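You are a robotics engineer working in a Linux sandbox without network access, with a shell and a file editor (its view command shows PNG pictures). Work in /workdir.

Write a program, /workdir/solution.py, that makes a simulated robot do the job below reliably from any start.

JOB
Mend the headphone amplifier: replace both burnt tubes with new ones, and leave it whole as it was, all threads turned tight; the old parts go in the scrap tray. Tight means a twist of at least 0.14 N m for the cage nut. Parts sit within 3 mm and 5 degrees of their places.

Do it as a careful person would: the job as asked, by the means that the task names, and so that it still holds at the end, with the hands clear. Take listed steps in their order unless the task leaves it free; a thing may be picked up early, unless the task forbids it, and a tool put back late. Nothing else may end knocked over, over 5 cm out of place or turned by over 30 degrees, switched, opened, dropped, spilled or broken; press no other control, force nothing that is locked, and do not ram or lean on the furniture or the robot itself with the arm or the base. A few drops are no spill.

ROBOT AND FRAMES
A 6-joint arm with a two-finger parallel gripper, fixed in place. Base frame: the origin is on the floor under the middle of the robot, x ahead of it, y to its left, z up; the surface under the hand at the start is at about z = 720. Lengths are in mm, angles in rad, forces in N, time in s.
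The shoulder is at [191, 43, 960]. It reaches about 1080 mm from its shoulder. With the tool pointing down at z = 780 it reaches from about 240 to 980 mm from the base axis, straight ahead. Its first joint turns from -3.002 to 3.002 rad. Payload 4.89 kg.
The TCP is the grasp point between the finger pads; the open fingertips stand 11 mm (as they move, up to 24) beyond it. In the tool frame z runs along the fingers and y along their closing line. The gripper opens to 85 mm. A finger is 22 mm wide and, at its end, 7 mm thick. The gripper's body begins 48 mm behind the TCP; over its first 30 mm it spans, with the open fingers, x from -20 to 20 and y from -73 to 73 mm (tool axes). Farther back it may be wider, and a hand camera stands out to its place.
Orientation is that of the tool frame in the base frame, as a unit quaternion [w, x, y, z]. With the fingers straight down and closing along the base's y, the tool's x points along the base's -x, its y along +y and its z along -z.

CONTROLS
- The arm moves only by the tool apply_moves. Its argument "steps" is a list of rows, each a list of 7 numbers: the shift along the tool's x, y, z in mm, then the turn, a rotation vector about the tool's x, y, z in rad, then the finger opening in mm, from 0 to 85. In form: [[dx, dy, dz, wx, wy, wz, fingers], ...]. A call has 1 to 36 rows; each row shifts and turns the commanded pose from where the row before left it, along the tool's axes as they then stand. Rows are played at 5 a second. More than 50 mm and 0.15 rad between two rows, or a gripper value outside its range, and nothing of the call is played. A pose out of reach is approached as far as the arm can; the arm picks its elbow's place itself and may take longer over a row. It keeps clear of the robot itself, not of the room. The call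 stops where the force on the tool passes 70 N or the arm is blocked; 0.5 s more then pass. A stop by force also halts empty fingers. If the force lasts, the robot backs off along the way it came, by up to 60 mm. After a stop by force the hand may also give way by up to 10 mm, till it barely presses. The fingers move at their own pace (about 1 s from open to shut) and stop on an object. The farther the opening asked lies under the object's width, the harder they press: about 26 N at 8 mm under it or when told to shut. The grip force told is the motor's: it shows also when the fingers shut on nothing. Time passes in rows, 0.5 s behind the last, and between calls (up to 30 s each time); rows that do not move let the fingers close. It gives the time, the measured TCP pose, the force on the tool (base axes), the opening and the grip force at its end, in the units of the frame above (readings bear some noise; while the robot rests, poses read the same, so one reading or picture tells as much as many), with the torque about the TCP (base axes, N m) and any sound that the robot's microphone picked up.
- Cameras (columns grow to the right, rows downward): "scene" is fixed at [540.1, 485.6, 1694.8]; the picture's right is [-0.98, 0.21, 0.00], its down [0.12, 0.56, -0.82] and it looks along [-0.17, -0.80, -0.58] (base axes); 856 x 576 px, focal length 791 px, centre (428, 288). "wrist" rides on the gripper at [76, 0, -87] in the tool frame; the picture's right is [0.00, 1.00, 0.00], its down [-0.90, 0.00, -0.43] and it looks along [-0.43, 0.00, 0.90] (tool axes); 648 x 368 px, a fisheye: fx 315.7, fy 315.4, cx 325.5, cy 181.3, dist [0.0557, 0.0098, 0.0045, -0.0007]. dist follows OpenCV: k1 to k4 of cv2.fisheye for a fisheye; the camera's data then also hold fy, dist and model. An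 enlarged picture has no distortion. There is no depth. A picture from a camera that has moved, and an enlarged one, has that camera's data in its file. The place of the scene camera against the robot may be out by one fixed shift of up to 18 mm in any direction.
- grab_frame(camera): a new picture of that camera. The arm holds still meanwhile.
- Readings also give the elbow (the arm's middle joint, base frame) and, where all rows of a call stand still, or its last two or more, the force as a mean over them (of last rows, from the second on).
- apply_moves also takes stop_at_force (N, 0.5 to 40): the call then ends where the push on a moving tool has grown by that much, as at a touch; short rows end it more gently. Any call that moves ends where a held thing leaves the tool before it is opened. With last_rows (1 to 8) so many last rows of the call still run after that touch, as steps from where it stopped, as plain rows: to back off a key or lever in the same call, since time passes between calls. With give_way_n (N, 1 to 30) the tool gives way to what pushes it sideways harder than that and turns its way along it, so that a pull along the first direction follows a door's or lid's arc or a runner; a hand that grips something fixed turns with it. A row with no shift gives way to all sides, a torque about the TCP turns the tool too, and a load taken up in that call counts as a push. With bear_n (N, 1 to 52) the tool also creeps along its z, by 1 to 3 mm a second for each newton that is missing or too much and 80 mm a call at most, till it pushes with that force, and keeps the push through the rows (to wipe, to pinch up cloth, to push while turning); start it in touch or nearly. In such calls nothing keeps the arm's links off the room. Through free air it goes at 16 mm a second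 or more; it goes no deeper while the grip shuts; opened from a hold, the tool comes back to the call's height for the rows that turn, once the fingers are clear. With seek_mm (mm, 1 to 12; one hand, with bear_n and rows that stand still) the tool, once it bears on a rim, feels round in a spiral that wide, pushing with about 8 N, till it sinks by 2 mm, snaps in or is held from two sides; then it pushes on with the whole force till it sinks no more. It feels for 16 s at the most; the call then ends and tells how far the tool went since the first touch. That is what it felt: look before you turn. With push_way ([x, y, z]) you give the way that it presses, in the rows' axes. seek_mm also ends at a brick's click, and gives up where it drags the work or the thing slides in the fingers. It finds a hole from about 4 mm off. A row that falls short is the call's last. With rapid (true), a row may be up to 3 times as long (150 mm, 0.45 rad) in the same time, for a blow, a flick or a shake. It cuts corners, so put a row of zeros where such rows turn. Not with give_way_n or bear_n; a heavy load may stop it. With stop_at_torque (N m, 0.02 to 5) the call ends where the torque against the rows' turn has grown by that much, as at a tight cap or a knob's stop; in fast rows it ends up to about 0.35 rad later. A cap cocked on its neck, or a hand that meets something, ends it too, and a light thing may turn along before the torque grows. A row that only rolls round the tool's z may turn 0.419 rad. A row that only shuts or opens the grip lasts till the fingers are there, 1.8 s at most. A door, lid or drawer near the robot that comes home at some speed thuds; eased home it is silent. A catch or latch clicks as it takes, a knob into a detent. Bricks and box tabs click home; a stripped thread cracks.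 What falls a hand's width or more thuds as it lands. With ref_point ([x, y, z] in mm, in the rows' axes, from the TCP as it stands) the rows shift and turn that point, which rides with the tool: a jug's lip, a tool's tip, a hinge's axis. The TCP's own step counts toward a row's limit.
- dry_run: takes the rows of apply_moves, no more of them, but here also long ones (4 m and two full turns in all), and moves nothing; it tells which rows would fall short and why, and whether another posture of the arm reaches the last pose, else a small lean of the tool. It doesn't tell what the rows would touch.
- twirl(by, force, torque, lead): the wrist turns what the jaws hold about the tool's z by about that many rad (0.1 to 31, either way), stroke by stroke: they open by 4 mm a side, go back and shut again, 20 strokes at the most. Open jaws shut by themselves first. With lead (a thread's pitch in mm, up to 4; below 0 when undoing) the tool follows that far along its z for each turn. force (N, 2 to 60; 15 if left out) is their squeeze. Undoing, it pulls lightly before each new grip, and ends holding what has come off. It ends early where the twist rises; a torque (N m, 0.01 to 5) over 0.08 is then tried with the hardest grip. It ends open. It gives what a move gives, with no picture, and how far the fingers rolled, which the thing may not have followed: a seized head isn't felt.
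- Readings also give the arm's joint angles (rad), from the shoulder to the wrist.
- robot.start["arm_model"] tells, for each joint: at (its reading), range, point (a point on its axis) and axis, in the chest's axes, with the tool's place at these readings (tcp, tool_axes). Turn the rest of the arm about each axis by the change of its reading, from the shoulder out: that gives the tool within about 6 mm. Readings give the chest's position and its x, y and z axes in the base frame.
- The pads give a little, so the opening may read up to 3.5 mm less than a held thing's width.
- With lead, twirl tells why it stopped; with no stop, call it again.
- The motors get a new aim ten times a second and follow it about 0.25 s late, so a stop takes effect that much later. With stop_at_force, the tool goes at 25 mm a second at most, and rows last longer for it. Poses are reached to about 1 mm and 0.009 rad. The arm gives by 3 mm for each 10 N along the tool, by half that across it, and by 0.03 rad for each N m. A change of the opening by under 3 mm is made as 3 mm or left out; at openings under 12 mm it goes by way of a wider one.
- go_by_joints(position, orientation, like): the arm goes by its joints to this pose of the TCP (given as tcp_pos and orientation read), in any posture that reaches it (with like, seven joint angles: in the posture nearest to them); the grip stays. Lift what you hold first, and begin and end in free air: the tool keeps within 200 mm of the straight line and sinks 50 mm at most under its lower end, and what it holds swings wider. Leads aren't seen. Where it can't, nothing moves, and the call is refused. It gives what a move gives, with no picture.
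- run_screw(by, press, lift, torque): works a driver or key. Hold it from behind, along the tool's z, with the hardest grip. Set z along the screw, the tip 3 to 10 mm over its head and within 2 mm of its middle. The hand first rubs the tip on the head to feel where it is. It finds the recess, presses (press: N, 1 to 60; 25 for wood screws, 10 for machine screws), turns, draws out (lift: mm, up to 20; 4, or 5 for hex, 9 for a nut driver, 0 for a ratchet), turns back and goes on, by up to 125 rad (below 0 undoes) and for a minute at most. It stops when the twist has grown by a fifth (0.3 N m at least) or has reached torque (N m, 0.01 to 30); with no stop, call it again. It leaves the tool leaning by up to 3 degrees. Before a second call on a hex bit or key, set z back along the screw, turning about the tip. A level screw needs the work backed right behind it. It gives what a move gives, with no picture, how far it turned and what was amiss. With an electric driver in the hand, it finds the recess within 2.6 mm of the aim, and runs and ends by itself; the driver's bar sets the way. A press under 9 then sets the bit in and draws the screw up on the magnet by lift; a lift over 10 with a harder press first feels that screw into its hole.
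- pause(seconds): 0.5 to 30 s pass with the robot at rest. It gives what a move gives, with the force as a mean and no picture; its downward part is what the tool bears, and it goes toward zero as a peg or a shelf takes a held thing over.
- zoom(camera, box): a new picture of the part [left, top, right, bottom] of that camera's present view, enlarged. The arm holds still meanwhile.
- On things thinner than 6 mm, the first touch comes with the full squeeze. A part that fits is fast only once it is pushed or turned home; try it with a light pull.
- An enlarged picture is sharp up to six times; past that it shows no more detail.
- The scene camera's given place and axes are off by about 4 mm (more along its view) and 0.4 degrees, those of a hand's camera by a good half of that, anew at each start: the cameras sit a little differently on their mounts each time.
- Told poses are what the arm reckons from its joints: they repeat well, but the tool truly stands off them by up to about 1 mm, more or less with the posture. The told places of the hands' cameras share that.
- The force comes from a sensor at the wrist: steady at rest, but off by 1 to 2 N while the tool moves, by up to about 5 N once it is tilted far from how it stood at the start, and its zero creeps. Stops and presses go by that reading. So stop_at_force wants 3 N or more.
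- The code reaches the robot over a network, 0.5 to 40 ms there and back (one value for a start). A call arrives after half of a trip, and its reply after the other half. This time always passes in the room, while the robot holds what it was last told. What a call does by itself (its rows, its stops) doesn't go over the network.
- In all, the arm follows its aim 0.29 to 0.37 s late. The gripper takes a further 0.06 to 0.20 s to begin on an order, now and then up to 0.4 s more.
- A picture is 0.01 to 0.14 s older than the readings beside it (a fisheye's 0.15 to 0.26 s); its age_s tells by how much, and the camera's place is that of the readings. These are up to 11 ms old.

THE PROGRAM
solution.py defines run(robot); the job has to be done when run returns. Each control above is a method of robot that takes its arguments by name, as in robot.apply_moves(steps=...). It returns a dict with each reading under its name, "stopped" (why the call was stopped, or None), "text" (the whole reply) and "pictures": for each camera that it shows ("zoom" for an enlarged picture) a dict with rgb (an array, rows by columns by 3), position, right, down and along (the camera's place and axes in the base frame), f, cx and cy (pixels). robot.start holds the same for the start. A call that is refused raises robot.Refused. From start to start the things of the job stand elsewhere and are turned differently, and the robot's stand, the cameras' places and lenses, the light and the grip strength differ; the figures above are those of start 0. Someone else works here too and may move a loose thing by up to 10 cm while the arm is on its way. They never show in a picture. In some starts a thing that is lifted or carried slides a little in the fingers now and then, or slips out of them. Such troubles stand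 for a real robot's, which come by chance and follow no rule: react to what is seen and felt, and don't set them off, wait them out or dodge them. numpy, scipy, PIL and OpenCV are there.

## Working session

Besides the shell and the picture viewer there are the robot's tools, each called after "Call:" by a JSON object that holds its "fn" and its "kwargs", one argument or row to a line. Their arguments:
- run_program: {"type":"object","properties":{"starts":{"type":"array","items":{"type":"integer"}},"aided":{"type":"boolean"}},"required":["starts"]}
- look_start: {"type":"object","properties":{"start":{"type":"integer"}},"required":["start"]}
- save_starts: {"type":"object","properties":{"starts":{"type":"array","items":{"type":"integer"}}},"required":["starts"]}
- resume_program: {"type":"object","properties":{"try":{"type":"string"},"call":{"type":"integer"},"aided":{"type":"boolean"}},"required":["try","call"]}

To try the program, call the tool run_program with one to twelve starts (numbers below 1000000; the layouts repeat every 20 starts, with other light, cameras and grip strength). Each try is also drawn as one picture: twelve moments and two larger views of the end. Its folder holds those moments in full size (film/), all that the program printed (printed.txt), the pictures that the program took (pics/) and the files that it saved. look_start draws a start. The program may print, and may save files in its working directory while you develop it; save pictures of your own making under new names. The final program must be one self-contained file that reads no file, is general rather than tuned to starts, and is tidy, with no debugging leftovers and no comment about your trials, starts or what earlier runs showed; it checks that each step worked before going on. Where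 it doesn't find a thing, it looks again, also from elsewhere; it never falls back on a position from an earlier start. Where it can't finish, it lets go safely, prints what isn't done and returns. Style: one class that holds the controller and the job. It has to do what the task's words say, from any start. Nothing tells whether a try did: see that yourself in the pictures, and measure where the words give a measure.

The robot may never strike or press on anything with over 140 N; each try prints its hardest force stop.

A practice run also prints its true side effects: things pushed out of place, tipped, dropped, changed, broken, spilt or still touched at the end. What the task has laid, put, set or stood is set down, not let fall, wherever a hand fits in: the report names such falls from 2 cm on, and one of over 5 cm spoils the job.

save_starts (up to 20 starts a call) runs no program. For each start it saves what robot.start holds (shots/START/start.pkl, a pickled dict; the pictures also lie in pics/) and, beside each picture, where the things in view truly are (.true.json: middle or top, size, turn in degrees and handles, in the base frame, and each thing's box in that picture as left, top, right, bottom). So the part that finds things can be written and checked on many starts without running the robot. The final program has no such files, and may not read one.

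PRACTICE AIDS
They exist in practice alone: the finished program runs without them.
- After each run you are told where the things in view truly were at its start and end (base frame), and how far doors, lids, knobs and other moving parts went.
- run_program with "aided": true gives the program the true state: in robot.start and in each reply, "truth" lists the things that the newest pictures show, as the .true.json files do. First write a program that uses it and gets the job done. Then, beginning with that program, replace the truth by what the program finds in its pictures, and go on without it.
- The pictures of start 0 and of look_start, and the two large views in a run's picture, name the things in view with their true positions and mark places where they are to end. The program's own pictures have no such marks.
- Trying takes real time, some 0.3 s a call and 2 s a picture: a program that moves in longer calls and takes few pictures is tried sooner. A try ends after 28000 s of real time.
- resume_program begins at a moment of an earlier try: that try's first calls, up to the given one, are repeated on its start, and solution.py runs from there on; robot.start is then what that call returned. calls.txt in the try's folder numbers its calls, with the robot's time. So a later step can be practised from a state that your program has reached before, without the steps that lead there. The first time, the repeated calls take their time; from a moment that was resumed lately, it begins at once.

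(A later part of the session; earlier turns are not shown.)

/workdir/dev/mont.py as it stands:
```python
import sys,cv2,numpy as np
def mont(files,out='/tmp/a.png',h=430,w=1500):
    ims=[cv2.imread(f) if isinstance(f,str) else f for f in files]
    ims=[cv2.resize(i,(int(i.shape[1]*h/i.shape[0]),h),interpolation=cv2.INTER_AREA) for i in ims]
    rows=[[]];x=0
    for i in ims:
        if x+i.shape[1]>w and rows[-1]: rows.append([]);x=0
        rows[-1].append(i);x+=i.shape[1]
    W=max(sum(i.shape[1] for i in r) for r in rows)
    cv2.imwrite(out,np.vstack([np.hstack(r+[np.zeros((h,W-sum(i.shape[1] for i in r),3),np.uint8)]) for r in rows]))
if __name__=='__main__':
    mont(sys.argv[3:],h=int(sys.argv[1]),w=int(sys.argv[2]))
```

```bash
cd /workdir && wc -l dev/main.py dev/hook.py dev/off.py && sed -n 1,420p dev/main.py
```

```text
 1134 dev/main.py
   75 dev/hook.py
   38 dev/off.py
 1247 total
"""Mends the headphone amplifier: takes it apart, swaps both tubes and builds it up again.

Things are found with the hand camera by fitting their known shapes to colours and edges.
Poses are 4x4 matrices in the base frame, in mm and rad; a thing's origin is the middle of its foot.
"""
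import itertools
from types import SimpleNamespace

import cv2
import numpy as np
from scipy.optimize import least_squares
from scipy.spatial.transform import Rotation

TABLE = 720.0
UP = np.array([0.0, 0.0, 1.0])
DOWN = np.diag([-1.0, 1.0, -1.0, 1.0])  # the tool pointing down, closing along y

# The arm: first joint's axis, shoulder height, length, the wrist's offsets and its usable roll.
BASE = np.array([60.0, 0.0])
SHOULDER, ARM, WRIST_SIDE, WRIST_BACK, WRIST, ROLL = 960.0, 816.0, 133.7, 100.0, 242.0, 2.93

PITCH = 1.0  # of the studs' thread
TWIST = 0.24  # N m to which the nuts are turned; 0.14 counts as tight
CLUTTER = TABLE + 140  # assumed top of things whose shape is not known
CELL, CORNER, CELLS = 5.0, np.array([-300.0, -1150.0]), (460, 290)  # the map of the table

# Colours against the table's green: log of red/green, of blue/green and of brightness; middle and width.
COLOURS = {
    "green": ((0.0, 0.0, -0.25), (0.11, 0.1, 1.2)),
    "dark": ((0.2, 0.15, -1.2), (0.15, 0.15, 0.85)),
    "metal": ((0.19, 0.13, 0.15), (0.12, 0.12, 0.85)),
    "cream": ((0.21, 0.07, 0.2), (0.11, 0.13, 0.7)),
    "brown": ((0.48, -0.05, -0.45), (0.2, 0.14, 0.8)),
    "red": ((0.95, 0.05, -0.6), (0.42, 0.2, 1.1)),
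    "wood": ((0.37, -0.2, -0.1), (0.16, 0.15, 0.7)),
}


# ---------------------------------------------------------------- poses

def pose(shift=(0, 0, 0), turn=(0, 0, 0)):
    matrix = np.eye(4)
    matrix[:3, :3] = Rotation.from_rotvec(turn).as_matrix()
    matrix[:3, 3] = shift
    return matrix


def level(x=0.0, y=0.0, z=0.0, yaw=0.0):
    return pose((x, y, z), (0, 0, yaw))


def raised(matrix, height):
    return pose(height * UP) @ matrix


def inverse(matrix):
    return np.linalg.inv(matrix)


def apply(matrix, points):
    return np.asarray(points, float) @ matrix[:3, :3].T + matrix[:3, 3]


def turn_of(matrix):
    return Rotation.from_matrix(matrix[:3, :3]).as_rotvec()


def yaw_of(matrix):
    return np.arctan2(-matrix[0, 1], matrix[1, 1])


def apart(one, other):
    """The level distance between two poses."""
    return np.linalg.norm(one[:2, 3] - other[:2, 3])


def wrap(angle):
    return (angle + np.pi) % (2 * np.pi) - np.pi


def unit(vectors):
    return vectors / (np.linalg.norm(vectors, axis=-1, keepdims=True) + 1e-9)


def turns(count):
    return np.arange(count) * 2 * np.pi / count


# ---------------------------------------------------------------- the arm

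def posture(tool):
    """How the arm holds a tool pose: the tool's lean and yaw, the wrist's roll and the reach to spare."""
    lean = unit(np.cross(-UP, tool[:3, 2])) * np.arccos(np.clip(-tool[2, 2], -1, 1))
    wrist = tool[:3, 3] - WRIST * tool[:3, 2] - [*BASE, SHOULDER]
    out = np.sqrt(max(wrist[:2] @ wrist[:2] - WRIST_SIDE ** 2, 1))
    bearing = np.arctan2(wrist[1], wrist[0]) - np.arctan2(WRIST_SIDE, out)
    roll = wrap(bearing - yaw_of(pose(turn=-lean) @ tool))
    pitch = np.arctan2(tool[:2, 2] @ [np.cos(bearing), np.sin(bearing)], -tool[2, 2])
    span = np.hypot(out - WRIST_BACK * np.cos(pitch), wrist[2] - WRIST_BACK * np.sin(pitch))
    return SimpleNamespace(lean=lean, yaw=bearing - roll, roll=roll, spare=min(ARM - span, out - 260))


def within_reach(tool):
    """The pose, drawn towards the base if it lies too far out."""
    inward = pose((*5 * unit(BASE - tool[:2, 3]), 0))
    while posture(tool).spare < 12 and np.linalg.norm(tool[:2, 3] - BASE) > 500:
        tool = inward @ tool
    return tool


def swing(start, end, step):
    """Poses from start to end, round the base, eased in and out, and with the wrist's roll kept in range."""
    def coordinates(tool):
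        (x, y), arm = tool[:2, 3] - BASE, posture(tool)
        return np.r_[np.arctan2(y, x), np.hypot(x, y), tool[2, 3], arm.yaw, arm.lean]

    first, change = coordinates(start), coordinates(end) - coordinates(start)
    length = np.linalg.norm(change[:3] * [first[1] + max(change[1], 0), 1, 1])
    need = max(length / step, np.linalg.norm(np.r_[change[3:]]) / 0.135)
    if need < 0.002:
        return []
    count = int(np.ceil(need + 1.6)) if need > 0.1 else 1
    pace = np.minimum(1, 0.4 * np.minimum(np.arange(1, count + 1), np.arange(count, 0, -1)))
    return [pose((*BASE + radius * np.array([np.cos(angle), np.sin(angle)]), z), lean) @ level(yaw=yaw) @ DOWN
            for angle, radius, z, yaw, *lean in first + np.outer(np.cumsum(pace) / pace.sum(), change)]


def outlook(bearing, radius, z):
    """A tool pose from which the camera looks down and outward."""
    return level(*BASE, z, bearing) @ level(radius) @ DOWN


# ---------------------------------------------------------------- shapes

def line(start, end, step=3.0):
    """Edge samples, one to a row: the point and its tangent."""
    start, end = np.array(start, float), np.array(end, float)
    count = max(2, int(np.linalg.norm(end - start) / step))
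    points = start + (np.arange(count)[:, None] + 0.5) / count * (end - start)
    return np.c_[points, np.tile(unit(end - start), (count, 1))]


def ring(radius, z, x=0.0, y=0.0, count=40):
    cos, sin, zero = np.cos(turns(count)), np.sin(turns(count)), np.zeros(count)
    return np.c_[x + radius * cos, y + radius * sin, z + zero, -sin, cos, zero]


def frame(half_x, half_y, z, x=0.0, y=0.0, corner=0.5, step=3.0):
    a, b = half_x - corner, half_y - corner
    return np.vstack([line((x - a, y + s * half_y, z), (x + a, y + s * half_y, z), step) for s in (-1, 1)]
                     + [line((x + s * half_x, y - b, z), (x + s * half_x, y + b, z), step) for s in (-1, 1)])


def box(half_x, half_y, low, high, x=0.0, y=0.0):
    return x, y, half_x, half_y, low, high, False


def rod(radius, low, high, x=0.0, y=0.0):
    return x, y, radius, radius, low, high, True


def patch(colour, z, xs, ys):
    """Coloured spots, the same on both sides of x = 0."""
    return [(x, y, z, colour) for x in sorted({*xs, *(-x for x in xs)}) for y in ys]


def wreath(colour, z, radius, count=8):
    return [(x, y, z, colour) for x, y in ring(radius, z, count=count)[:, :2]]


def shape(edges, solids=(), rods=(), domes=(), spots=()):
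    """Fixed edges, solids that hide and obstruct, rods and domes seen by their outline, and coloured spots."""
    return SimpleNamespace(edges=np.vstack(edges), solids=list(solids), rods=list(rods), domes=list(domes),
                           spots=list(spots))


def shifted(form, x, y, z):
    def moved(solids):
        return [(s[0] + x, s[1] + y, s[2], s[3], s[4] + z, s[5] + z, s[6]) for s in solids]
    return shape([form.edges + [x, y, z, 0, 0, 0]], moved(form.solids), moved(form.rods),
                 spots=[(u + x, v + y, w + z, colour) for u, v, w, colour in form.spots])


def joined(forms):
    """One shape out of several, the first standing on the table, with the spots that show from above."""
    solids = [solid for form in forms for solid in form.solids]
    spots = forms[0].spots + [spot for form in forms[1:] for spot in form.spots if spot[3] != "green"]
    covered = hidden(5000 * UP, np.array([spot[:3] for spot in spots], float), [(solids, np.eye(4), -2.0)])
    return shape([form.edges for form in forms], solids, [one for form in forms for one in form.rods],
                 forms[0].domes, list(itertools.compress(spots, ~covered)))


SIDES = (-1, 1)
STUD, PIN, SOCKET = 99.0, 70.0, 32.0  # along the amplifier's x; its y runs to the back
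SOCKET_RIM = shape([ring(16.5, 57), ring(10.1, 57)], [rod(16.5, 45, 57)])
PIN_TIP = shape([ring(2.8, 141.2, count=24)], [rod(2.8, 124, 141.2), rod(4.8, 45, 124)], [rod(2.8, 134, 141)])
STUD_TIP = shape([ring(1.9, 164, count=16), ring(5.4, 153.2, count=20)], [rod(3, 153, 163.3), rod(5.4, 45, 153.2)])
CHASSIS = shape(
    [frame(119.7, 79.9, 44.6, y=34.1, corner=4)]
    + [line((s * 131.7, -42, 46), (s * 131.7, 110, 46)) for s in SIDES]
    + [frame(31.4, 24.1, z, s * 77.7, 81.2, corner=5) for s in SIDES for z in (47, 96.4)]
    + [ring(12.7, 89.2, s * 18, 83.9) for s in SIDES],
    [box(119.7, 79.9, 0, 44.6, y=34.1)] + [box(6, 82, 0, 44.6, s * 125.7, 34) for s in SIDES]
    + [box(31.4, 24.1, 45, 96.4, s * 77.7, 81.2) for s in SIDES] + [rod(12.7, 45, 89.2, s * 18, 83.9) for s in SIDES],
    spots=patch("cream", 45, (0, 55, 108), (-40, -24)) + patch("cream", 45, (0, 55), (26,))
    + patch("dark", 96, (55, 100), (66, 97)) + patch("metal", 89, (18,), (84,)) + patch("brown", 46, (126,), (-35, 30))
    + patch("green", 45, (152,), (-30, 40, 110)) + patch("green", 45, (0, 100), (-80,)))
AMPLIFIER = [CHASSIS] + [shifted(form, s * x, 0, 0) for s in SIDES
                         for form, x in ((SOCKET_RIM, SOCKET), (PIN_TIP, PIN), (STUD_TIP, STUD))]
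CAGE = shape(
    [frame(114, 34, 110)] + [ring(3.6, 110, s * STUD, count=16) for s in SIDES]
    + [line((s * x, -23, 110), (s * x, 23, 110), 5) for s in SIDES for slot in range(44, 77, 8)
       for x in (slot - 1.5, slot + 1.5)],
    [box(114, 34, 0, 110), box(24, 7, 110, 132)],
    spots=patch("dark", 110, (0, 35, 75, 109), (-28, 28)) + patch("brown", 132, (0, 9, 18), (0,))
    + patch("green", 110, (0, 70), (-48, 48)) + patch("green", 110, (128,), (-15, 15)))
NUT = shape([ring(11.1, 15), ring(3.3, 15, count=20), ring(11, 4.8)], [rod(11, 4.8, 15), rod(6, 0, 4.8)],
            [rod(11, 5.5, 14)], spots=wreath("metal", 15, 7.5) + wreath("green", 15, 18))
CAP = shape([ring(7.95, 15), ring(8, 0.7)], [rod(8, 0, 14.5)], [rod(8, 1, 13)],
            spots=wreath("metal", 15, 4.5, 6) + [(0, 0, 15, "metal")] + wreath("green", 11, 15))
RETAINER = shape(
    [frame(82, 17, 8)] + [ring(r, 8, s * x) for s in SIDES for r, x in ((3.5, PIN), (9.8, SOCKET))],
    [box(82, 17, 0, 8)],
    spots=patch("red", 8, (0, 16, 50, 77), (-11, 11)) + patch("green", 8, (0, 60), (-27, 27))
    + patch("green", 8, (92,), (-8, 8)))
TUBE = shape([ring(4.2, 80, count=20), ring(9.25, 75.8), ring(16, 10), ring(16, 24.8)],
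             [rod(9.5, 0, 10), rod(16, 10, 24.8), rod(14.4, 24.8, 66), rod(9.2, 66, 75.8)],
             [rod(16, 10, 24.8), rod(14.4, 29, 60)], [(14.7, 65.2, 62, 74)])
STAND = shape([frame(24, 60, 20)] + [ring(10.6, 20, y=s * 33, count=24) for s in SIDES], [box(24, 60, 0, 20)],
              spots=patch("wood", 20, (19,), (-54, -15, 0, 15, 54)) + patch("wood", 20, (0,), (0,))
              + patch("green", 20, (36,), (-45, 0, 45)) + patch("green", 20, (14,), (-74, 74)))
TRAY = shape([frame(54.7, 84.4, 27, corner=12), frame(52.2, 81.7, 27.5, corner=12)],
             [box(55, 85, 0, 4)] + [box(2, 85, 0, 27, x=s * 53) for s in SIDES]
             + [box(55, 2, 0, 27, y=s * 83) for s in SIDES],
             spots=patch("red", 27, (0, 46), (-76, -38, 0, 38, 76)) + patch("green", 27, (70,), (-60, 0, 60))
             + patch("green", 27, (30,), (-104, 104)))


def finger_reach(gap):
    """How far the fingertips stand beyond the TCP."""
    return np.sqrt(57.06 ** 2 - (gap / 2 - 5) ** 2) - 32.3


def gripper(gap):
    """Fingers, links and palm as solids in the tool frame."""
    tip, inner = finger_reach(gap), gap / 2
    solids = [box(20, 45, -80, -48)]
    for side in SIDES:
        solids += [box(11, 3.8, tip - 38, tip, y=side * (inner + 3.8)),
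                   box(8, 4, tip - 38, tip - 6, y=side * (inner + 11)),
                   box(14, 14, tip - 55, tip - 30, y=side * (inner + 17)),
                   box(20, 16 + inner / 4, -62, tip - 44, y=side * (28 + inner * 0.45))]
    return solids


WRIST_AND_CAMERA = [rod(44, -300, -80), box(32, 24, -115, -72, x=70)]


def points_in(solids, step=9.0):
    """Points that fill the solids."""
    found = []
    for x, y, half_x, half_y, low, high, is_round in solids:
        spans = (-half_x, half_x), (-half_y, half_y), (low, high)
        points = np.array(list(itertools.product(*(np.linspace(a, b, min(2 + int((b - a) / step), 7))
                                                   for a, b in spans))))
        if is_round:
            points[:, :2] *= half_x / np.maximum(np.hypot(points[:, :1], points[:, 1:2]), half_x)
        found.append(points + [x, y, 0])
    return np.vstack(found)


def clearance(points, solid):
    """How near the points come to a solid, or to the space under it."""
    x, y, half_x, half_y, _, high, is_round = solid
    across = np.abs(points[:, :2] - (x, y))
    beside = np.hypot(*across.T) - half_x if is_round else (across - (half_x, half_y)).max(1)
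    return np.maximum(beside, points[:, 2] - high).min()


def outline(form, eye):
    """The edge samples of a shape as seen from a point given in its own frame."""
    found = [form.edges]
    for x, y, radius, _, low, high, _ in form.rods:
        distance = np.hypot(eye[0] - x, eye[1] - y)
        if distance > 1.2 * radius:
            for side in SIDES:
                angle = np.arctan2(eye[1] - y, eye[0] - x) + side * np.arccos(radius / distance)
                u, v = x + radius * np.cos(angle), y + radius * np.sin(angle)
                found.append(line((u, v, low), (u, v, high), max(1.2, (high - low) / 10)))
    for radius, z, low, high in form.domes:
        sight = eye - z * UP
        distance = np.linalg.norm(sight)
        across = unit(np.cross(sight, [0.01, 1, 0.01]))
        axes = np.array([across, np.cross(sight / distance, across), sight / distance])
        rim = ring(radius * np.sqrt(1 - (radius / distance) ** 2), radius ** 2 / distance, count=56)
        rim = np.c_[rim[:, :3] @ axes + z * UP, rim[:, 3:] @ axes]
        found.append(rim[(rim[:, 2] >= low) & (rim[:, 2] <= high)])
    return np.vstack(found)


def hidden(eye, points, bodies):
    """Which points lie behind or in the bodies, (solids, pose, growth) each, seen from the eye."""
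    result = np.zeros(len(points), bool)
    for solids, place, grow in bodies:
        back = inverse(place)
        start = apply(back, eye)
        rays = apply(back, points) - start + 1e-9
        for x, y, half_x, half_y, low, high, is_round in solids:
            one = (np.array([x - half_x, y - half_y, low]) - grow - start) / rays
            two = (np.array([x + half_x, y + half_y, high]) + grow - start) / rays
            enter, leave = np.minimum(one, two).max(1), np.maximum(one, two).min(1)
            if is_round:
                offset = start[:2] - (x, y)
                a, b = (rays[:, :2] ** 2).sum(1), rays[:, :2] @ offset
                root = np.sqrt(np.maximum(b * b - a * (offset @ offset - (half_x + grow) ** 2), 0))
                enter, leave = np.maximum(enter, (-b - root) / a), np.minimum(leave, (-b + root) / a)
            result |= (enter < leave) & (enter < 1) & (leave > 0)
    return result


# ---------------------------------------------------------------- pictures

def table_green(picture):
    """The colour of the table top, which is the white balance for all other colours."""
    rgb = np.asarray(picture["rgb"], float)[::3, ::3].reshape(-1, 3)
    red, green, blue = rgb.T
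    top = (green > 1.08 * red) & (green > blue) & (green > 45)
    return np.median(rgb[top], 0) if top.sum() > 500 else None


def make_view(picture, mount, green):
    """A picture with its camera's pose and model, its colours and their gradients."""
    told = np.eye(4)
    axes = np.array([picture["right"], picture["down"], picture["along"]], float).T
    told[:3, :3], told[:3, 3] = Rotation.from_matrix(axes).as_matrix(), picture["position"]
    rgb = np.asarray(picture["rgb"], np.float32)
    soft = cv2.GaussianBlur(np.log(rgb + 25), (0, 0), 1.0)
    tone = np.log((cv2.GaussianBlur(rgb, (0, 0), 0.8) + 8) / (green + 8)).astype(np.float32)
    return SimpleNamespace(camera=told @ mount, dist=picture.get("dist"), size=np.array(rgb.shape[1::-1]), bodies=[],
                           focal=np.array([picture["f"], picture.get("fy", picture["f"])]),
                           centre=np.array([picture["cx"], picture["cy"]]) - 0.5,
                           tone=tone @ np.float32([[1, 0, 0], [-1, -1, 1], [0, 1, 0]]),
                           gx=cv2.Sobel(soft, -1, 1, 0, scale=1 / 8), gy=cv2.Sobel(soft, -1, 0, 1, scale=1 / 8))


def project(view, points, camera=None):
    camera = view.camera if camera is None else camera
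    local = (points - camera[:3, 3]) @ camera[:3, :3]
    if view.dist is None:
        flat = local[..., :2] / np.maximum(local[..., 2:], 1e-3)
    else:
        radius = np.linalg.norm(local[..., :2], axis=-1, keepdims=True) + 1e-9
        angle = np.minimum(np.arctan2(radius, local[..., 2:]), 1.5)
        flat = local[..., :2] / radius * angle * np.polyval([*view.dist[::-1], 1], angle ** 2)
    return flat * view.focal + view.centre


def in_picture(view, pixels):
    return ((pixels >= 3) & (pixels < view.size - 4)).all(-1)


def sample(image, pixels):
    pixels = np.clip(pixels, -1e4, 1e4).astype(np.float32)
    return cv2.remap(image, pixels[..., 0], pixels[..., 1], cv2.INTER_LINEAR)


def likeness(tones, colour):
    middle, width = COLOURS[colour]
    return np.exp(-(((tones - middle) / width) ** 2).sum(-1) ** 2).astype(np.float32)


def in_sight(view, pixels, bodies):
    """Which of a grid of pixels lie in the picture and outside the outlines of the bodies."""
    clear = np.ones(view.size[::-1], np.uint8)
    for solids, place, grow in bodies:
        for solid in solids:
            grown = np.add(solid[:6], [0, 0, grow + 1, grow + 1, -grow, grow])
            corners = project(view, apply(place, points_in([(*grown, solid[6])], 15)))
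            cv2.fillConvexPoly(clear, cv2.convexHull(np.clip(corners, -5000, 5000).astype(np.int32)), 0)
    return in_picture(view, pixels) & (sample(clear, pixels) > 0)


def colour_match(view, form, place):
    """How well the shape's spots that are in sight have their colours."""
    points = apply(place, np.reshape([spot[:3] for spot in form.spots], (-1, 3)))
    pixels = project(view, points)
    seen = in_picture(view, pixels) & ~hidden(view.camera[:3, 3], points, [(form.solids, place, -2.0)] + view.bodies)
    if seen.sum() < 4:
        return 1.0
    tones = sample(view.tone, pixels[None])[0]
    return float(np.mean([likeness(tones[i], form.spots[i][3]) for i in np.flatnonzero(seen)]))


def colour_search(views, spots, centre, radius, yaws, taken=()):
    """The level pose within radius of a point, and off the taken places, where the spots' colours fit best."""
    size = max(np.hypot(x, y) for x, y, _, _ in spots)
    step = float(np.clip(size / 12, 2, 4))
    inner, pad = int(radius / step), int(size / step) + 2
    axis = np.arange(-inner - pad, inner + pad + 1) * step
    xs, ys = np.meshgrid(centre[0] + axis, centre[1] + axis, indexing="ij")
    layers = {}
    for z, colour in {spot[2:] for spot in spots}:
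        total, count = 0.004, 0.01
        for view in views:
            pixels = project(view, np.dstack([xs, ys, np.full(xs.shape, centre[2] + z)]))
            seen = in_sight(view, pixels, view.bodies)
            total, count = total + seen * likeness(sample(view.tone, pixels), colour), count + seen
        layers[z, colour] = cv2.GaussianBlur((total / count).astype(np.float32), (0, 0), 0.8)
    xs, ys = xs[pad:-pad, pad:-pad], ys[pad:-pad, pad:-pad]
    allowed = np.hypot(xs - centre[0], ys - centre[1]) <= radius
    for place in taken:
        allowed &= np.hypot(xs - place[0, 3], ys - place[1, 3]) > 14
    found = []
    for yaw in yaws:
        cells = np.rint(apply(level(yaw=yaw), [spot[:3] for spot in spots])[:, :2] / step).astype(int) + pad
        score = allowed * sum(layers[spot[2:]][i:i + len(xs), j:j + len(xs)] for spot, (i, j) in zip(spots, cells))
        best = np.unravel_index(score.argmax(), score.shape)
        found.append((score[best], xs[best], ys[best], centre[2], yaw))
    return level(*max(found)[1:])
```

```bash
cd /workdir && sed -n 420,800p dev/main.py
```

```text
def visible_edges(view, form, place):
    """The shape's edge samples that a view shows: points in its frame, pixels, normals and pixels per mm."""
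    eye = view.camera[:3, 3]
    edges = outline(form, apply(inverse(place), eye))
    points = apply(place, edges[:, :3])
    pixels = project(view, points)
    along = project(view, points + 0.1 * edges[:, 3:] @ place[:3, :3].T) - pixels
    scale = view.focal[0] / np.linalg.norm(points - eye, axis=1)
    keep = in_picture(view, pixels) & (np.linalg.norm(along, axis=1) > 0.025 * scale)
    keep &= ~hidden(eye, points, [(form.solids, place, -0.35)] + view.bodies)
    return edges[keep, :3], pixels[keep], unit(along[keep])[:, ::-1] * [1, -1], scale[keep]


def edge_offsets(view, pixels, normals, reach):
    """For each sample the distance in pixels to the likeliest edge within reach along its normal, and its weight."""
    span = int(np.ceil(reach.max())) + 1
    steps = np.arange(-span, span + 1.0)
    probes = pixels[:, None] + steps[:, None] * normals[:, None]
    gx, gy = sample(view.gx, probes), sample(view.gy, probes)
    nx, ny = normals[:, None, :1], normals[:, None, 1:]
    across = np.sqrt(((gx * nx + gy * ny) ** 2).mean(-1))
    along = np.sqrt(((gx * ny - gy * nx) ** 2).mean(-1))
    left, middle, right = across[:, :-2], across[:, 1:-1], across[:, 2:]
    strength = np.maximum(middle - 1.5 * along[:, 1:-1], 0) * ((middle >= left) & (middle > right))
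    away = steps[1:-1] / reach[:, None]
    best = (np.sqrt(strength) * np.maximum(1.2 - away ** 2, 0)).argmax(1)
    pick = np.arange(len(best)), best
    curve = np.minimum(left[pick] - 2 * middle[pick] + right[pick], -1e-9)
    offset = steps[1:-1][best] + np.clip(0.5 * (left[pick] - right[pick]) / curve, -0.5, 0.5)
    return offset, np.clip(strength[pick] / 0.012 - 0.4, 0, 1) * (np.abs(offset) < 1.2 * reach)


def scan_edges(view, form, place, spans, step):
    """Of all moves within the spans (shifts, then turns, in its frame), the one that lines the shape up best."""
    points, _, normals, scale = visible_edges(view, form, place)
    if len(points) < 10:
        return place
    lever = np.linalg.norm(form.edges[:, :3], axis=1).max()
    counts = np.ceil(np.multiply(spans, [1, 1, 1, lever, lever, lever]) / step).astype(int)
    moves = np.array(list(itertools.product(*(np.linspace(-s, s, 2 * n + 1) for s, n in zip(spans, counts)))))
    thin = slice(None, None, 1 + len(points) // 250)
    points, normals = points[thin], normals[thin]
    gx, gy = view.gx, view.gy
    power = (gx * gx + gy * gy).mean(-1) + 0.015 ** 2
    field = cv2.GaussianBlur(np.dstack([(gx * gx - gy * gy).mean(-1) / power, 2 * (gx * gy).mean(-1) / power]),
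                             (0, 0), max(0.8, 0.5 * step * np.median(scale)))
    wanted = np.c_[normals[:, 0] ** 2 - normals[:, 1] ** 2, 2 * normals[:, 0] * normals[:, 1]]
    scores = []
    for chunk in np.array_split(moves, 1 + len(moves) // 2000):
        moved = points @ Rotation.from_rotvec(chunk[:, 3:]).as_matrix().transpose(0, 2, 1) + chunk[:, None, :3]
        scores.append((sample(field, project(view, apply(place, moved))) * wanted).sum((1, 2)))
    best = moves[np.concatenate(scores).argmax()]
    return place @ pose(best[:3], best[3:])


def fit_edges(view, form, place, slack, start=None):
    """Refine a pose on edges, held to it by a prior of the given widths; also gives the share of edges found."""
    widths, nudges = np.maximum(slack, 1e-6), np.repeat([0.05, 0.0005], 3)
    first = np.eye(4) if start is None else inverse(place) @ start
    state = np.r_[first[:3, 3], turn_of(first)]

    def moved(values):
        return place @ pose(values[:3], values[3:])

    for reach in (1.6, 1.2, 0.8, 0.6, 0.45, 0.45):
        points, pixels, normals, scale = visible_edges(view, form, moved(state))
        if len(points) < 10:
            return place, 0.0
        limit = np.maximum(reach * scale, 1.2 + reach)
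        offset, weight = edge_offsets(view, pixels, normals, limit)
        shifts = [project(view, apply(moved(state + nudge), points)) - pixels for nudge in np.diag(nudges)]
        slope, change = (np.array(shifts) * normals).sum(-1).T / nudges, np.zeros(6)
        for _ in range(5):
            miss = np.abs(offset - slope @ change) / limit
            trust = weight * np.maximum(1 - miss ** 2, 0) ** 2 / (1 + (3 * miss) ** 2) / (0.7 * limit) ** 2
            change = np.linalg.solve((slope.T * trust) @ slope + np.diag(widths ** -2.0),
                                     (slope.T * trust) @ offset - state / widths ** 2)
        state += change
    return moved(state), float(np.mean(weight * (miss < 0.65)))


def measure(view, form, place, spans, step, slack=None):
    """A shape's pose near the given one, and the share of its edges that bear it out."""
    start = scan_edges(view, form, place, spans, step)
    return fit_edges(view, form, place, spans if slack is None else slack, start)


def solve_mount(sightings, place):
    """The change of the camera's mount with which several views agree on a pose: change, pose and misfit in mm."""
    widths = np.array([6, 6, 0.3, 0.002, 0.002, 0.05, 3, 3, 3, 0.005, 0.005, 0.005])

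    def misfit(state):
        moved, mount = place @ pose(state[:3], state[3:6]), pose(state[6:9], state[9:])
        return np.concatenate([((project(view, apply(moved, points), view.camera @ mount) - pixels) * normals).sum(1)
                               / scale for view, (points, pixels, normals, scale) in sightings])

    best = least_squares(lambda state: np.r_[misfit(state), state / widths], np.zeros(12), x_scale=widths).x
    return pose(best[6:9], best[9:]), place @ pose(best[:3], best[3:6]), np.sqrt(np.mean(misfit(best) ** 2))


# ---------------------------------------------------------------- things

def thing(name, form, holder=None, local=None, **facts):
    """A thing at a pose in its holder's frame, or in the base frame if it stands by itself."""
    return SimpleNamespace(name=name, form=form, holder=holder, local=local, **facts)


def where(item):
    return item.local if item.holder is None else where(item.holder) @ item.local


def height_of(form):
    return max(solid[5] for solid in form.solids)


# How each kind of part is handled. grip: the TCP over its foot; width and opening: of the jaws; turns: ways round
# to grip it; lift: the straight pull that frees it; touch: its height over the seat at first contact; push: N.
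KINDS = {
    "cage nut": dict(form=NUT, grip=26, width=21, opening=32, turns=24, lift=20, touch=6, push=0, mate=None),
    "cage": dict(form=CAGE, grip=136, width=14, opening=36, turns=2, lift=130, touch=0, push=0, mate=None),
    "cap": dict(form=CAP, grip=26, width=16, opening=30, turns=24, lift=28, touch=1, push=16, mate=PIN_TIP),
    "retainer": dict(form=RETAINER, grip=21, width=34, opening=48, turns=2, lift=32, touch=0, push=0, mate=None),
    "tube": dict(form=TUBE, grip=63, width=29, opening=44, turns=24, lift=30, touch=2, push=24, mate=SOCKET_RIM),
}
SEEK = [(0, 0), (0, 0)] + [tuple(p) for radius, n in ((1.1, 6), (2.2, 8)) for p in ring(radius, 0, count=n)[:, :2]]


class Mender:
    """The arm's controller, what it knows of the bench, and the job. A step that fails raises RuntimeError."""

    def __init__(self, robot):
        self.robot = robot
        self.hand, self.held, self.aim = thing("hand", None), None, None
        self.read(robot.start)
        self.opening = min(self.gap, 85.0)
        self.green, self.mount = None, np.eye(4)
        self.lens = make_view(robot.start["pictures"]["wrist"], np.eye(4), 100.0)
        self.lens.camera = inverse(self.tool) @ self.lens.camera
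        self.free, self.clutter = np.zeros(CELLS, bool), np.zeros(CELLS, bool)

        self.amplifier = thing("amplifier", joined(AMPLIFIER), turns=1)
        self.stand, self.tray = thing("tube stand", STAND, turns=2), thing("scrap tray", TRAY, turns=2)
        self.nuts = [self.part("cage nut", s * STUD, 157) for s in SIDES]
        self.cage, self.retainer = self.part("cage", 0, 47), self.part("retainer", 0, 124)
        self.caps = [self.part("cap", s * PIN, 133) for s in SIDES]
        self.burnt = [self.part("tube", s * SOCKET, 47, "burnt tube") for s in SIDES]
        self.new = [self.part("tube", s * SOCKET, 47, "new tube") for s in SIDES]
        for tube, side in zip(self.new, SIDES):
            tube.holder, tube.local = self.stand, level(0, side * 33, 10)
        self.things = [self.amplifier, self.stand, self.tray, self.cage, self.retainer,
                       *self.nuts, *self.caps, *self.burnt, *self.new]

    def part(self, kind, x, z, name=None):
        return thing(name or kind, holder=self.amplifier, local=level(x, 0, z), seat=level(x, 0, z), **KINDS[kind])

    # ------------------------------------------------------------ moving

    @property
    def tool(self):
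        return self.hand.local

    def read(self, reply):
        """Take in the readings. The aim, the pose last commanded, is never far from the measured pose."""
        w, x, y, z = reply["orientation"]
        self.hand.local = pose(reply["tcp_pos"], Rotation.from_quat([x, y, z, w]).as_rotvec())
        self.gap, self.roll, self.twist = reply["finger_gap"], reply["joint angles"][-1], reply["torque"][2]
        aim = self.tool if self.aim is None else self.aim
        self.aim = self.tool @ pose(turn=np.clip(turn_of(inverse(self.tool) @ aim), -0.002, 0.002))
        self.aim[:3, 3] += np.clip(aim[:3, 3] - self.tool[:3, 3], -0.8, 0.8)

    def play(self, rows, **limits):
        """Play rows and make sure that what was held still is."""
        reply = self.robot.apply_moves(steps=np.array(rows, float).tolist(), **limits)
        self.read(reply)
        if self.held and self.gap < self.held.width - 5:
            part, self.held = self.held, None
            part.holder, part.local, part.lost = None, where(part), True
            raise RuntimeError(f"the {part.name} slipped out of the fingers")
        return reply

    def row(self, down=0.0, roll=0.0):
        return [0, 0, down, 0, 0, roll, self.opening]

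    def rolling(self, angle, lead=0.0, step=0.415):
        count = max(1, int(np.ceil(abs(angle) / step)))
        return [self.row(lead * angle / count / (2 * np.pi), angle / count)] * count

    def jaws(self, opening):
        self.opening = opening
        self.play([self.row()])

    def follow(self, poses, **limits):
        """Move through the poses; gives the reply of the last call."""
        for first in range(0, len(poses), 36):
            chunk = poses[first:first + 36]
            steps = [inverse(a) @ b for a, b in zip([self.aim] + chunk, chunk)]
            self.aim = chunk[-1]
            reply = self.play([[*step[:3, 3], *turn_of(step), self.opening] for step in steps], **limits)
            if reply["stopped"]:
                break
        return reply

    def go(self, *corners):
        """Move through free air by way of the corners and come to rest."""
        step = 40 if self.held else 47
        legs = [swing(a, b, step) for a, b in zip((self.aim, *corners), corners)]
        reply = self.follow(sum(legs, []) + [corners[-1]] * 2)
        if reply["stopped"]:
            raise RuntimeError("the arm was stopped on its way")

    def feel(self, rise, force, step=2.0):
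        """Move straight up or down until the force has grown by so much; gives the reply if it did."""
        count = max(1, int(np.ceil(abs(rise) / step)))
        reply = self.follow([raised(self.aim, rise * (i + 1) / count) for i in range(count)], stop_at_force=force)
        return reply if reply["stopped"] else None

    def settle(self, target):
        """Go to a pose, and take out what the joints' steps leave over by tilting the hand about the wrist."""
        self.go(target)
        for _ in range(3):
            if apart(target, self.tool) < 0.35:
                return
            miss = np.clip(np.r_[target[:2, 3] - self.tool[:2, 3], 0], -2, 2)
            wrist = self.aim[:3, 3] - WRIST * self.aim[:3, 2]
            self.follow([pose(wrist, np.cross(self.aim[:3, 2], miss) / WRIST) @ pose(-wrist) @ self.aim])

    def above(self, tool):
        """The pose lifted, where need be, until the hand and its load clear everything on the bench."""
        top = max([CLUTTER + 25] + [where(item)[2, 3] + height_of(item.form) for item in self.known(self.held)])
        points = points_in(gripper(0) + WRIST_AND_CAMERA, 100)
        if self.held:
            points = np.vstack([points, apply(self.held.local, points_in(self.held.form.solids, 100))])
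        return within_reach(raised(tool, max(0, top + 18 - apply(tool, points)[:, 2].min())))

    def cross(self, target):
        """Rise and go over to a place above the target."""
        self.go(self.above(self.aim), self.above(target))

    def strain(self, tool, opening, part):
        """The cost of a tool pose: nearness to other things, to the end of the reach and of the wrist's roll."""
        points = apply(tool, points_in(gripper(opening) + WRIST_AND_CAMERA))
        gaps = [points[:, 2].min() - TABLE + 10]
        for item in self.known(part):
            if apart(where(item), tool) < 330:
                local = apply(inverse(where(item)), points)
                gaps += [clearance(local, solid) for solid in item.form.solids]
        beside = sample(self.elbow_room, (points[None, :, :2] - CORNER) / CELL)[0]
        gaps.append(np.maximum(beside, points[:, 2] - CLUTTER).min() / 2 + 4)
        arm = posture(tool)
        spare = min(arm.spare, posture(raised(tool, 60)).spare)
        return (3 * (np.maximum(16 - np.array(gaps), 0) ** 2).sum() + 3 * max(20 - spare, 0) ** 2
                + 1e5 * (abs(arm.roll) > ROLL) + 12 * abs(arm.roll - self.roll) + 300 * np.linalg.norm(arm.lean))

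    # ------------------------------------------------------------ seeing

    def known(self, *apart_from):
        """The things whose place is known."""
        def placed(item):
            return item.local is not None and not getattr(item, "lost", False) and (
                item.holder is None or placed(item.holder))
        return [item for item in self.things if placed(item) and not any(item is other for other in apart_from)]

    def family(self, item):
        return [item] + [other for other in self.things if other.holder is item]

    def assembly(self, item):
        """A thing's shape with all that sits on it."""
        return joined([item.form] + [shifted(part.form, *part.local[:3, 3]) for part in self.family(item)[1:]])

    def look(self, at=None, size=216):
        """A picture from the hand camera, enlarged round a point if one is given."""
        if at is None:
            picture = self.robot.grab_frame(camera="wrist")["pictures"]["wrist"]
        else:
            middle = np.clip(project(self.lens, at, self.tool @ self.lens.camera), size / 2, self.lens.size - size / 2)
            box_ = np.r_[middle - size / 2, middle + size / 2].tolist()
            picture = self.robot.zoom(camera="wrist", box=box_)["pictures"]["zoom"]
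        self.green = table_green(picture) if self.green is None else self.green
        view = make_view(picture, self.mount, 120.0 if self.green is None else self.green)
        view.hand = [(gripper(self.gap), self.tool, 0.8)]
        return view

    def hiding(self, view, *apart_from):
        """The view, told what hides things in it: the hand and all known things but these."""
        view.bodies = view.hand + [(item.form.solids, where(item), 0.8) for item in self.known(*apart_from)]
        return view

    def confirm(self, item, view, guess):
        """Fit a free-standing thing near a guess, and take that as its place if edges and colours bear it out."""
        form = self.assembly(item)
        self.hiding(view, *self.family(item))
        place, share = measure(view, form, guess, [7, 7, 0, 0, 0, 0.06 * (item.turns < 3)], 1.5)
        seen = share > 0.5 and colour_match(view, form, place) > 0.65
        if seen:
            item.local = place
        return seen

    def search(self, item, views, centre, radius):
        """Search the views for a free-standing thing on the table."""
        if item.turns > 2:
            yaws = [0.0]
        elif item.local is None:
            yaws = turns(120)
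        else:
            yaws = yaw_of(item.local) + np.linspace(-1.5, 1.5, 61)
        for view in views:
            view.bodies = view.hand + ([(self.held.form.solids, where(self.held), 2)] if self.held else [])
        taken = [where(other) for other in self.known(*self.family(item), self.held)]
        guess = colour_search(views, self.assembly(item).spots, (*centre, TABLE), radius, yaws, taken)
        nearest = sorted(views, key=lambda view: np.linalg.norm(project(view, guess[:3, 3]) - view.size * [0.5, 0.4]))
        return any(self.confirm(item, view, guess) for view in nearest[:2])

    def find(self, item):
        """See where a free-standing thing is now, from here or else from higher up; gives the last view."""
        view = self.look()
        if self.confirm(item, view, item.local):
            return view
        x, y = item.local[:2, 3] - BASE
        views = []
        for turn in (0, -0.25, 0.25):
            self.cross(outlook(np.arctan2(y, x) + turn, np.clip(np.hypot(x, y), 380, 720), 1130))
            views.append(self.look())
            if self.search(item, views, item.local[:2, 3], 130 + 50 * len(views)):
                return views[-1]
        raise RuntimeError(f"the {item.name} was not found")

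    def chart(self, view):
        """Which cells of the table's map a view shows green, and which it shows covered by something unknown."""
        rows, columns = np.indices(CELLS)
        pixels = project(view, np.dstack([CORNER + CELL * np.dstack([columns, rows]), np.full(CELLS, TABLE)]))
        green = likeness(sample(view.tone, pixels), "green") > 0.3
        bodies = view.hand + [(item.form.solids, where(item), 9) for item in self.known()]
        other = (~green & in_sight(view, pixels, bodies)).astype(np.uint8)
        return green & in_picture(view, pixels), cv2.morphologyEx(other, cv2.MORPH_OPEN, np.ones((3, 3))) > 0

    def survey(self):
        """Find amplifier, stand and tray from high above, and map the free table top."""
        x, y = self.tool[:2, 3] - BASE
        bearing, views = np.arctan2(y, x), []
        self.go(within_reach(raised(self.aim, max(0, 1200 - self.aim[2, 3]))))
        for turn in (0, -0.7, 0.7, -1.4, 1.4):
            self.go(outlook(np.clip(bearing + turn, -1.9, 1.9), 560, 1230))
            views.append(self.look())
            if self.search(self.amplifier, views[-1:], self.tool[:2, 3], 520):
                break
        else:
            raise RuntimeError("the amplifier was not found")
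        x, y = self.amplifier.local[:2, 3] - BASE
        side = np.sign(self.tool[1, 3] - self.amplifier.local[1, 3]) or 1
        for turn in (0.45, 0, -0.45):
            self.go(outlook(np.arctan2(y, x) + side * turn, 640, 1230))
            views.append(self.look())
        for item in (self.amplifier, self.tray, self.stand):
            if not self.search(item, views, self.amplifier.local[:2, 3], 150 if item is self.amplifier else 650):
                raise RuntimeError(f"the {item.name} was not found")
        for green, other in map(self.chart, views):
            self.free, self.clutter = self.free | green, self.clutter | other
        _, labels, facts, _ = cv2.connectedComponentsWithStats(self.free.astype(np.uint8), connectivity=4)
        top = np.zeros(CELLS, np.uint8)
        cv2.fillConvexPoly(top, cv2.convexHull(np.argwhere(labels == 1 + facts[1:, 4].argmax())[:, ::-1]), 1)
        self.free &= top > 0
        self.clutter = cv2.morphologyEx(top * (self.clutter & ~self.free), cv2.MORPH_OPEN, np.ones((5, 5))) > 0

    @property
    def elbow_room(self):
        """For each cell of the map, how far it is to the nearest unknown thing."""
        return CELL * cv2.distanceTransform((~self.clutter).astype(np.uint8), cv2.DIST_L2, 3)

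    def calibrate(self):
        """Learn how the camera truly sits on the hand from three views of the closed amplifier."""
        form, sightings = self.assembly(self.amplifier), []
        for yaw in (np.pi / 2, np.pi, 0):
            self.cross(self.amplifier.local @ level(z=280, yaw=yaw) @ DOWN)
            view = self.hiding(self.look(apply(self.amplifier.local, (0, 10, 157)), 340), *self.family(self.amplifier))
            place, share = measure(view, form, self.amplifier.local, [10, 10, 4, 0, 0, 0.03], 1.6,
                                   [10, 10, 4, 0.01, 0.01, 0.03])
            if share < 0.5:
                self.find(self.amplifier)
                raise RuntimeError("the amplifier was not where it had been seen")
```

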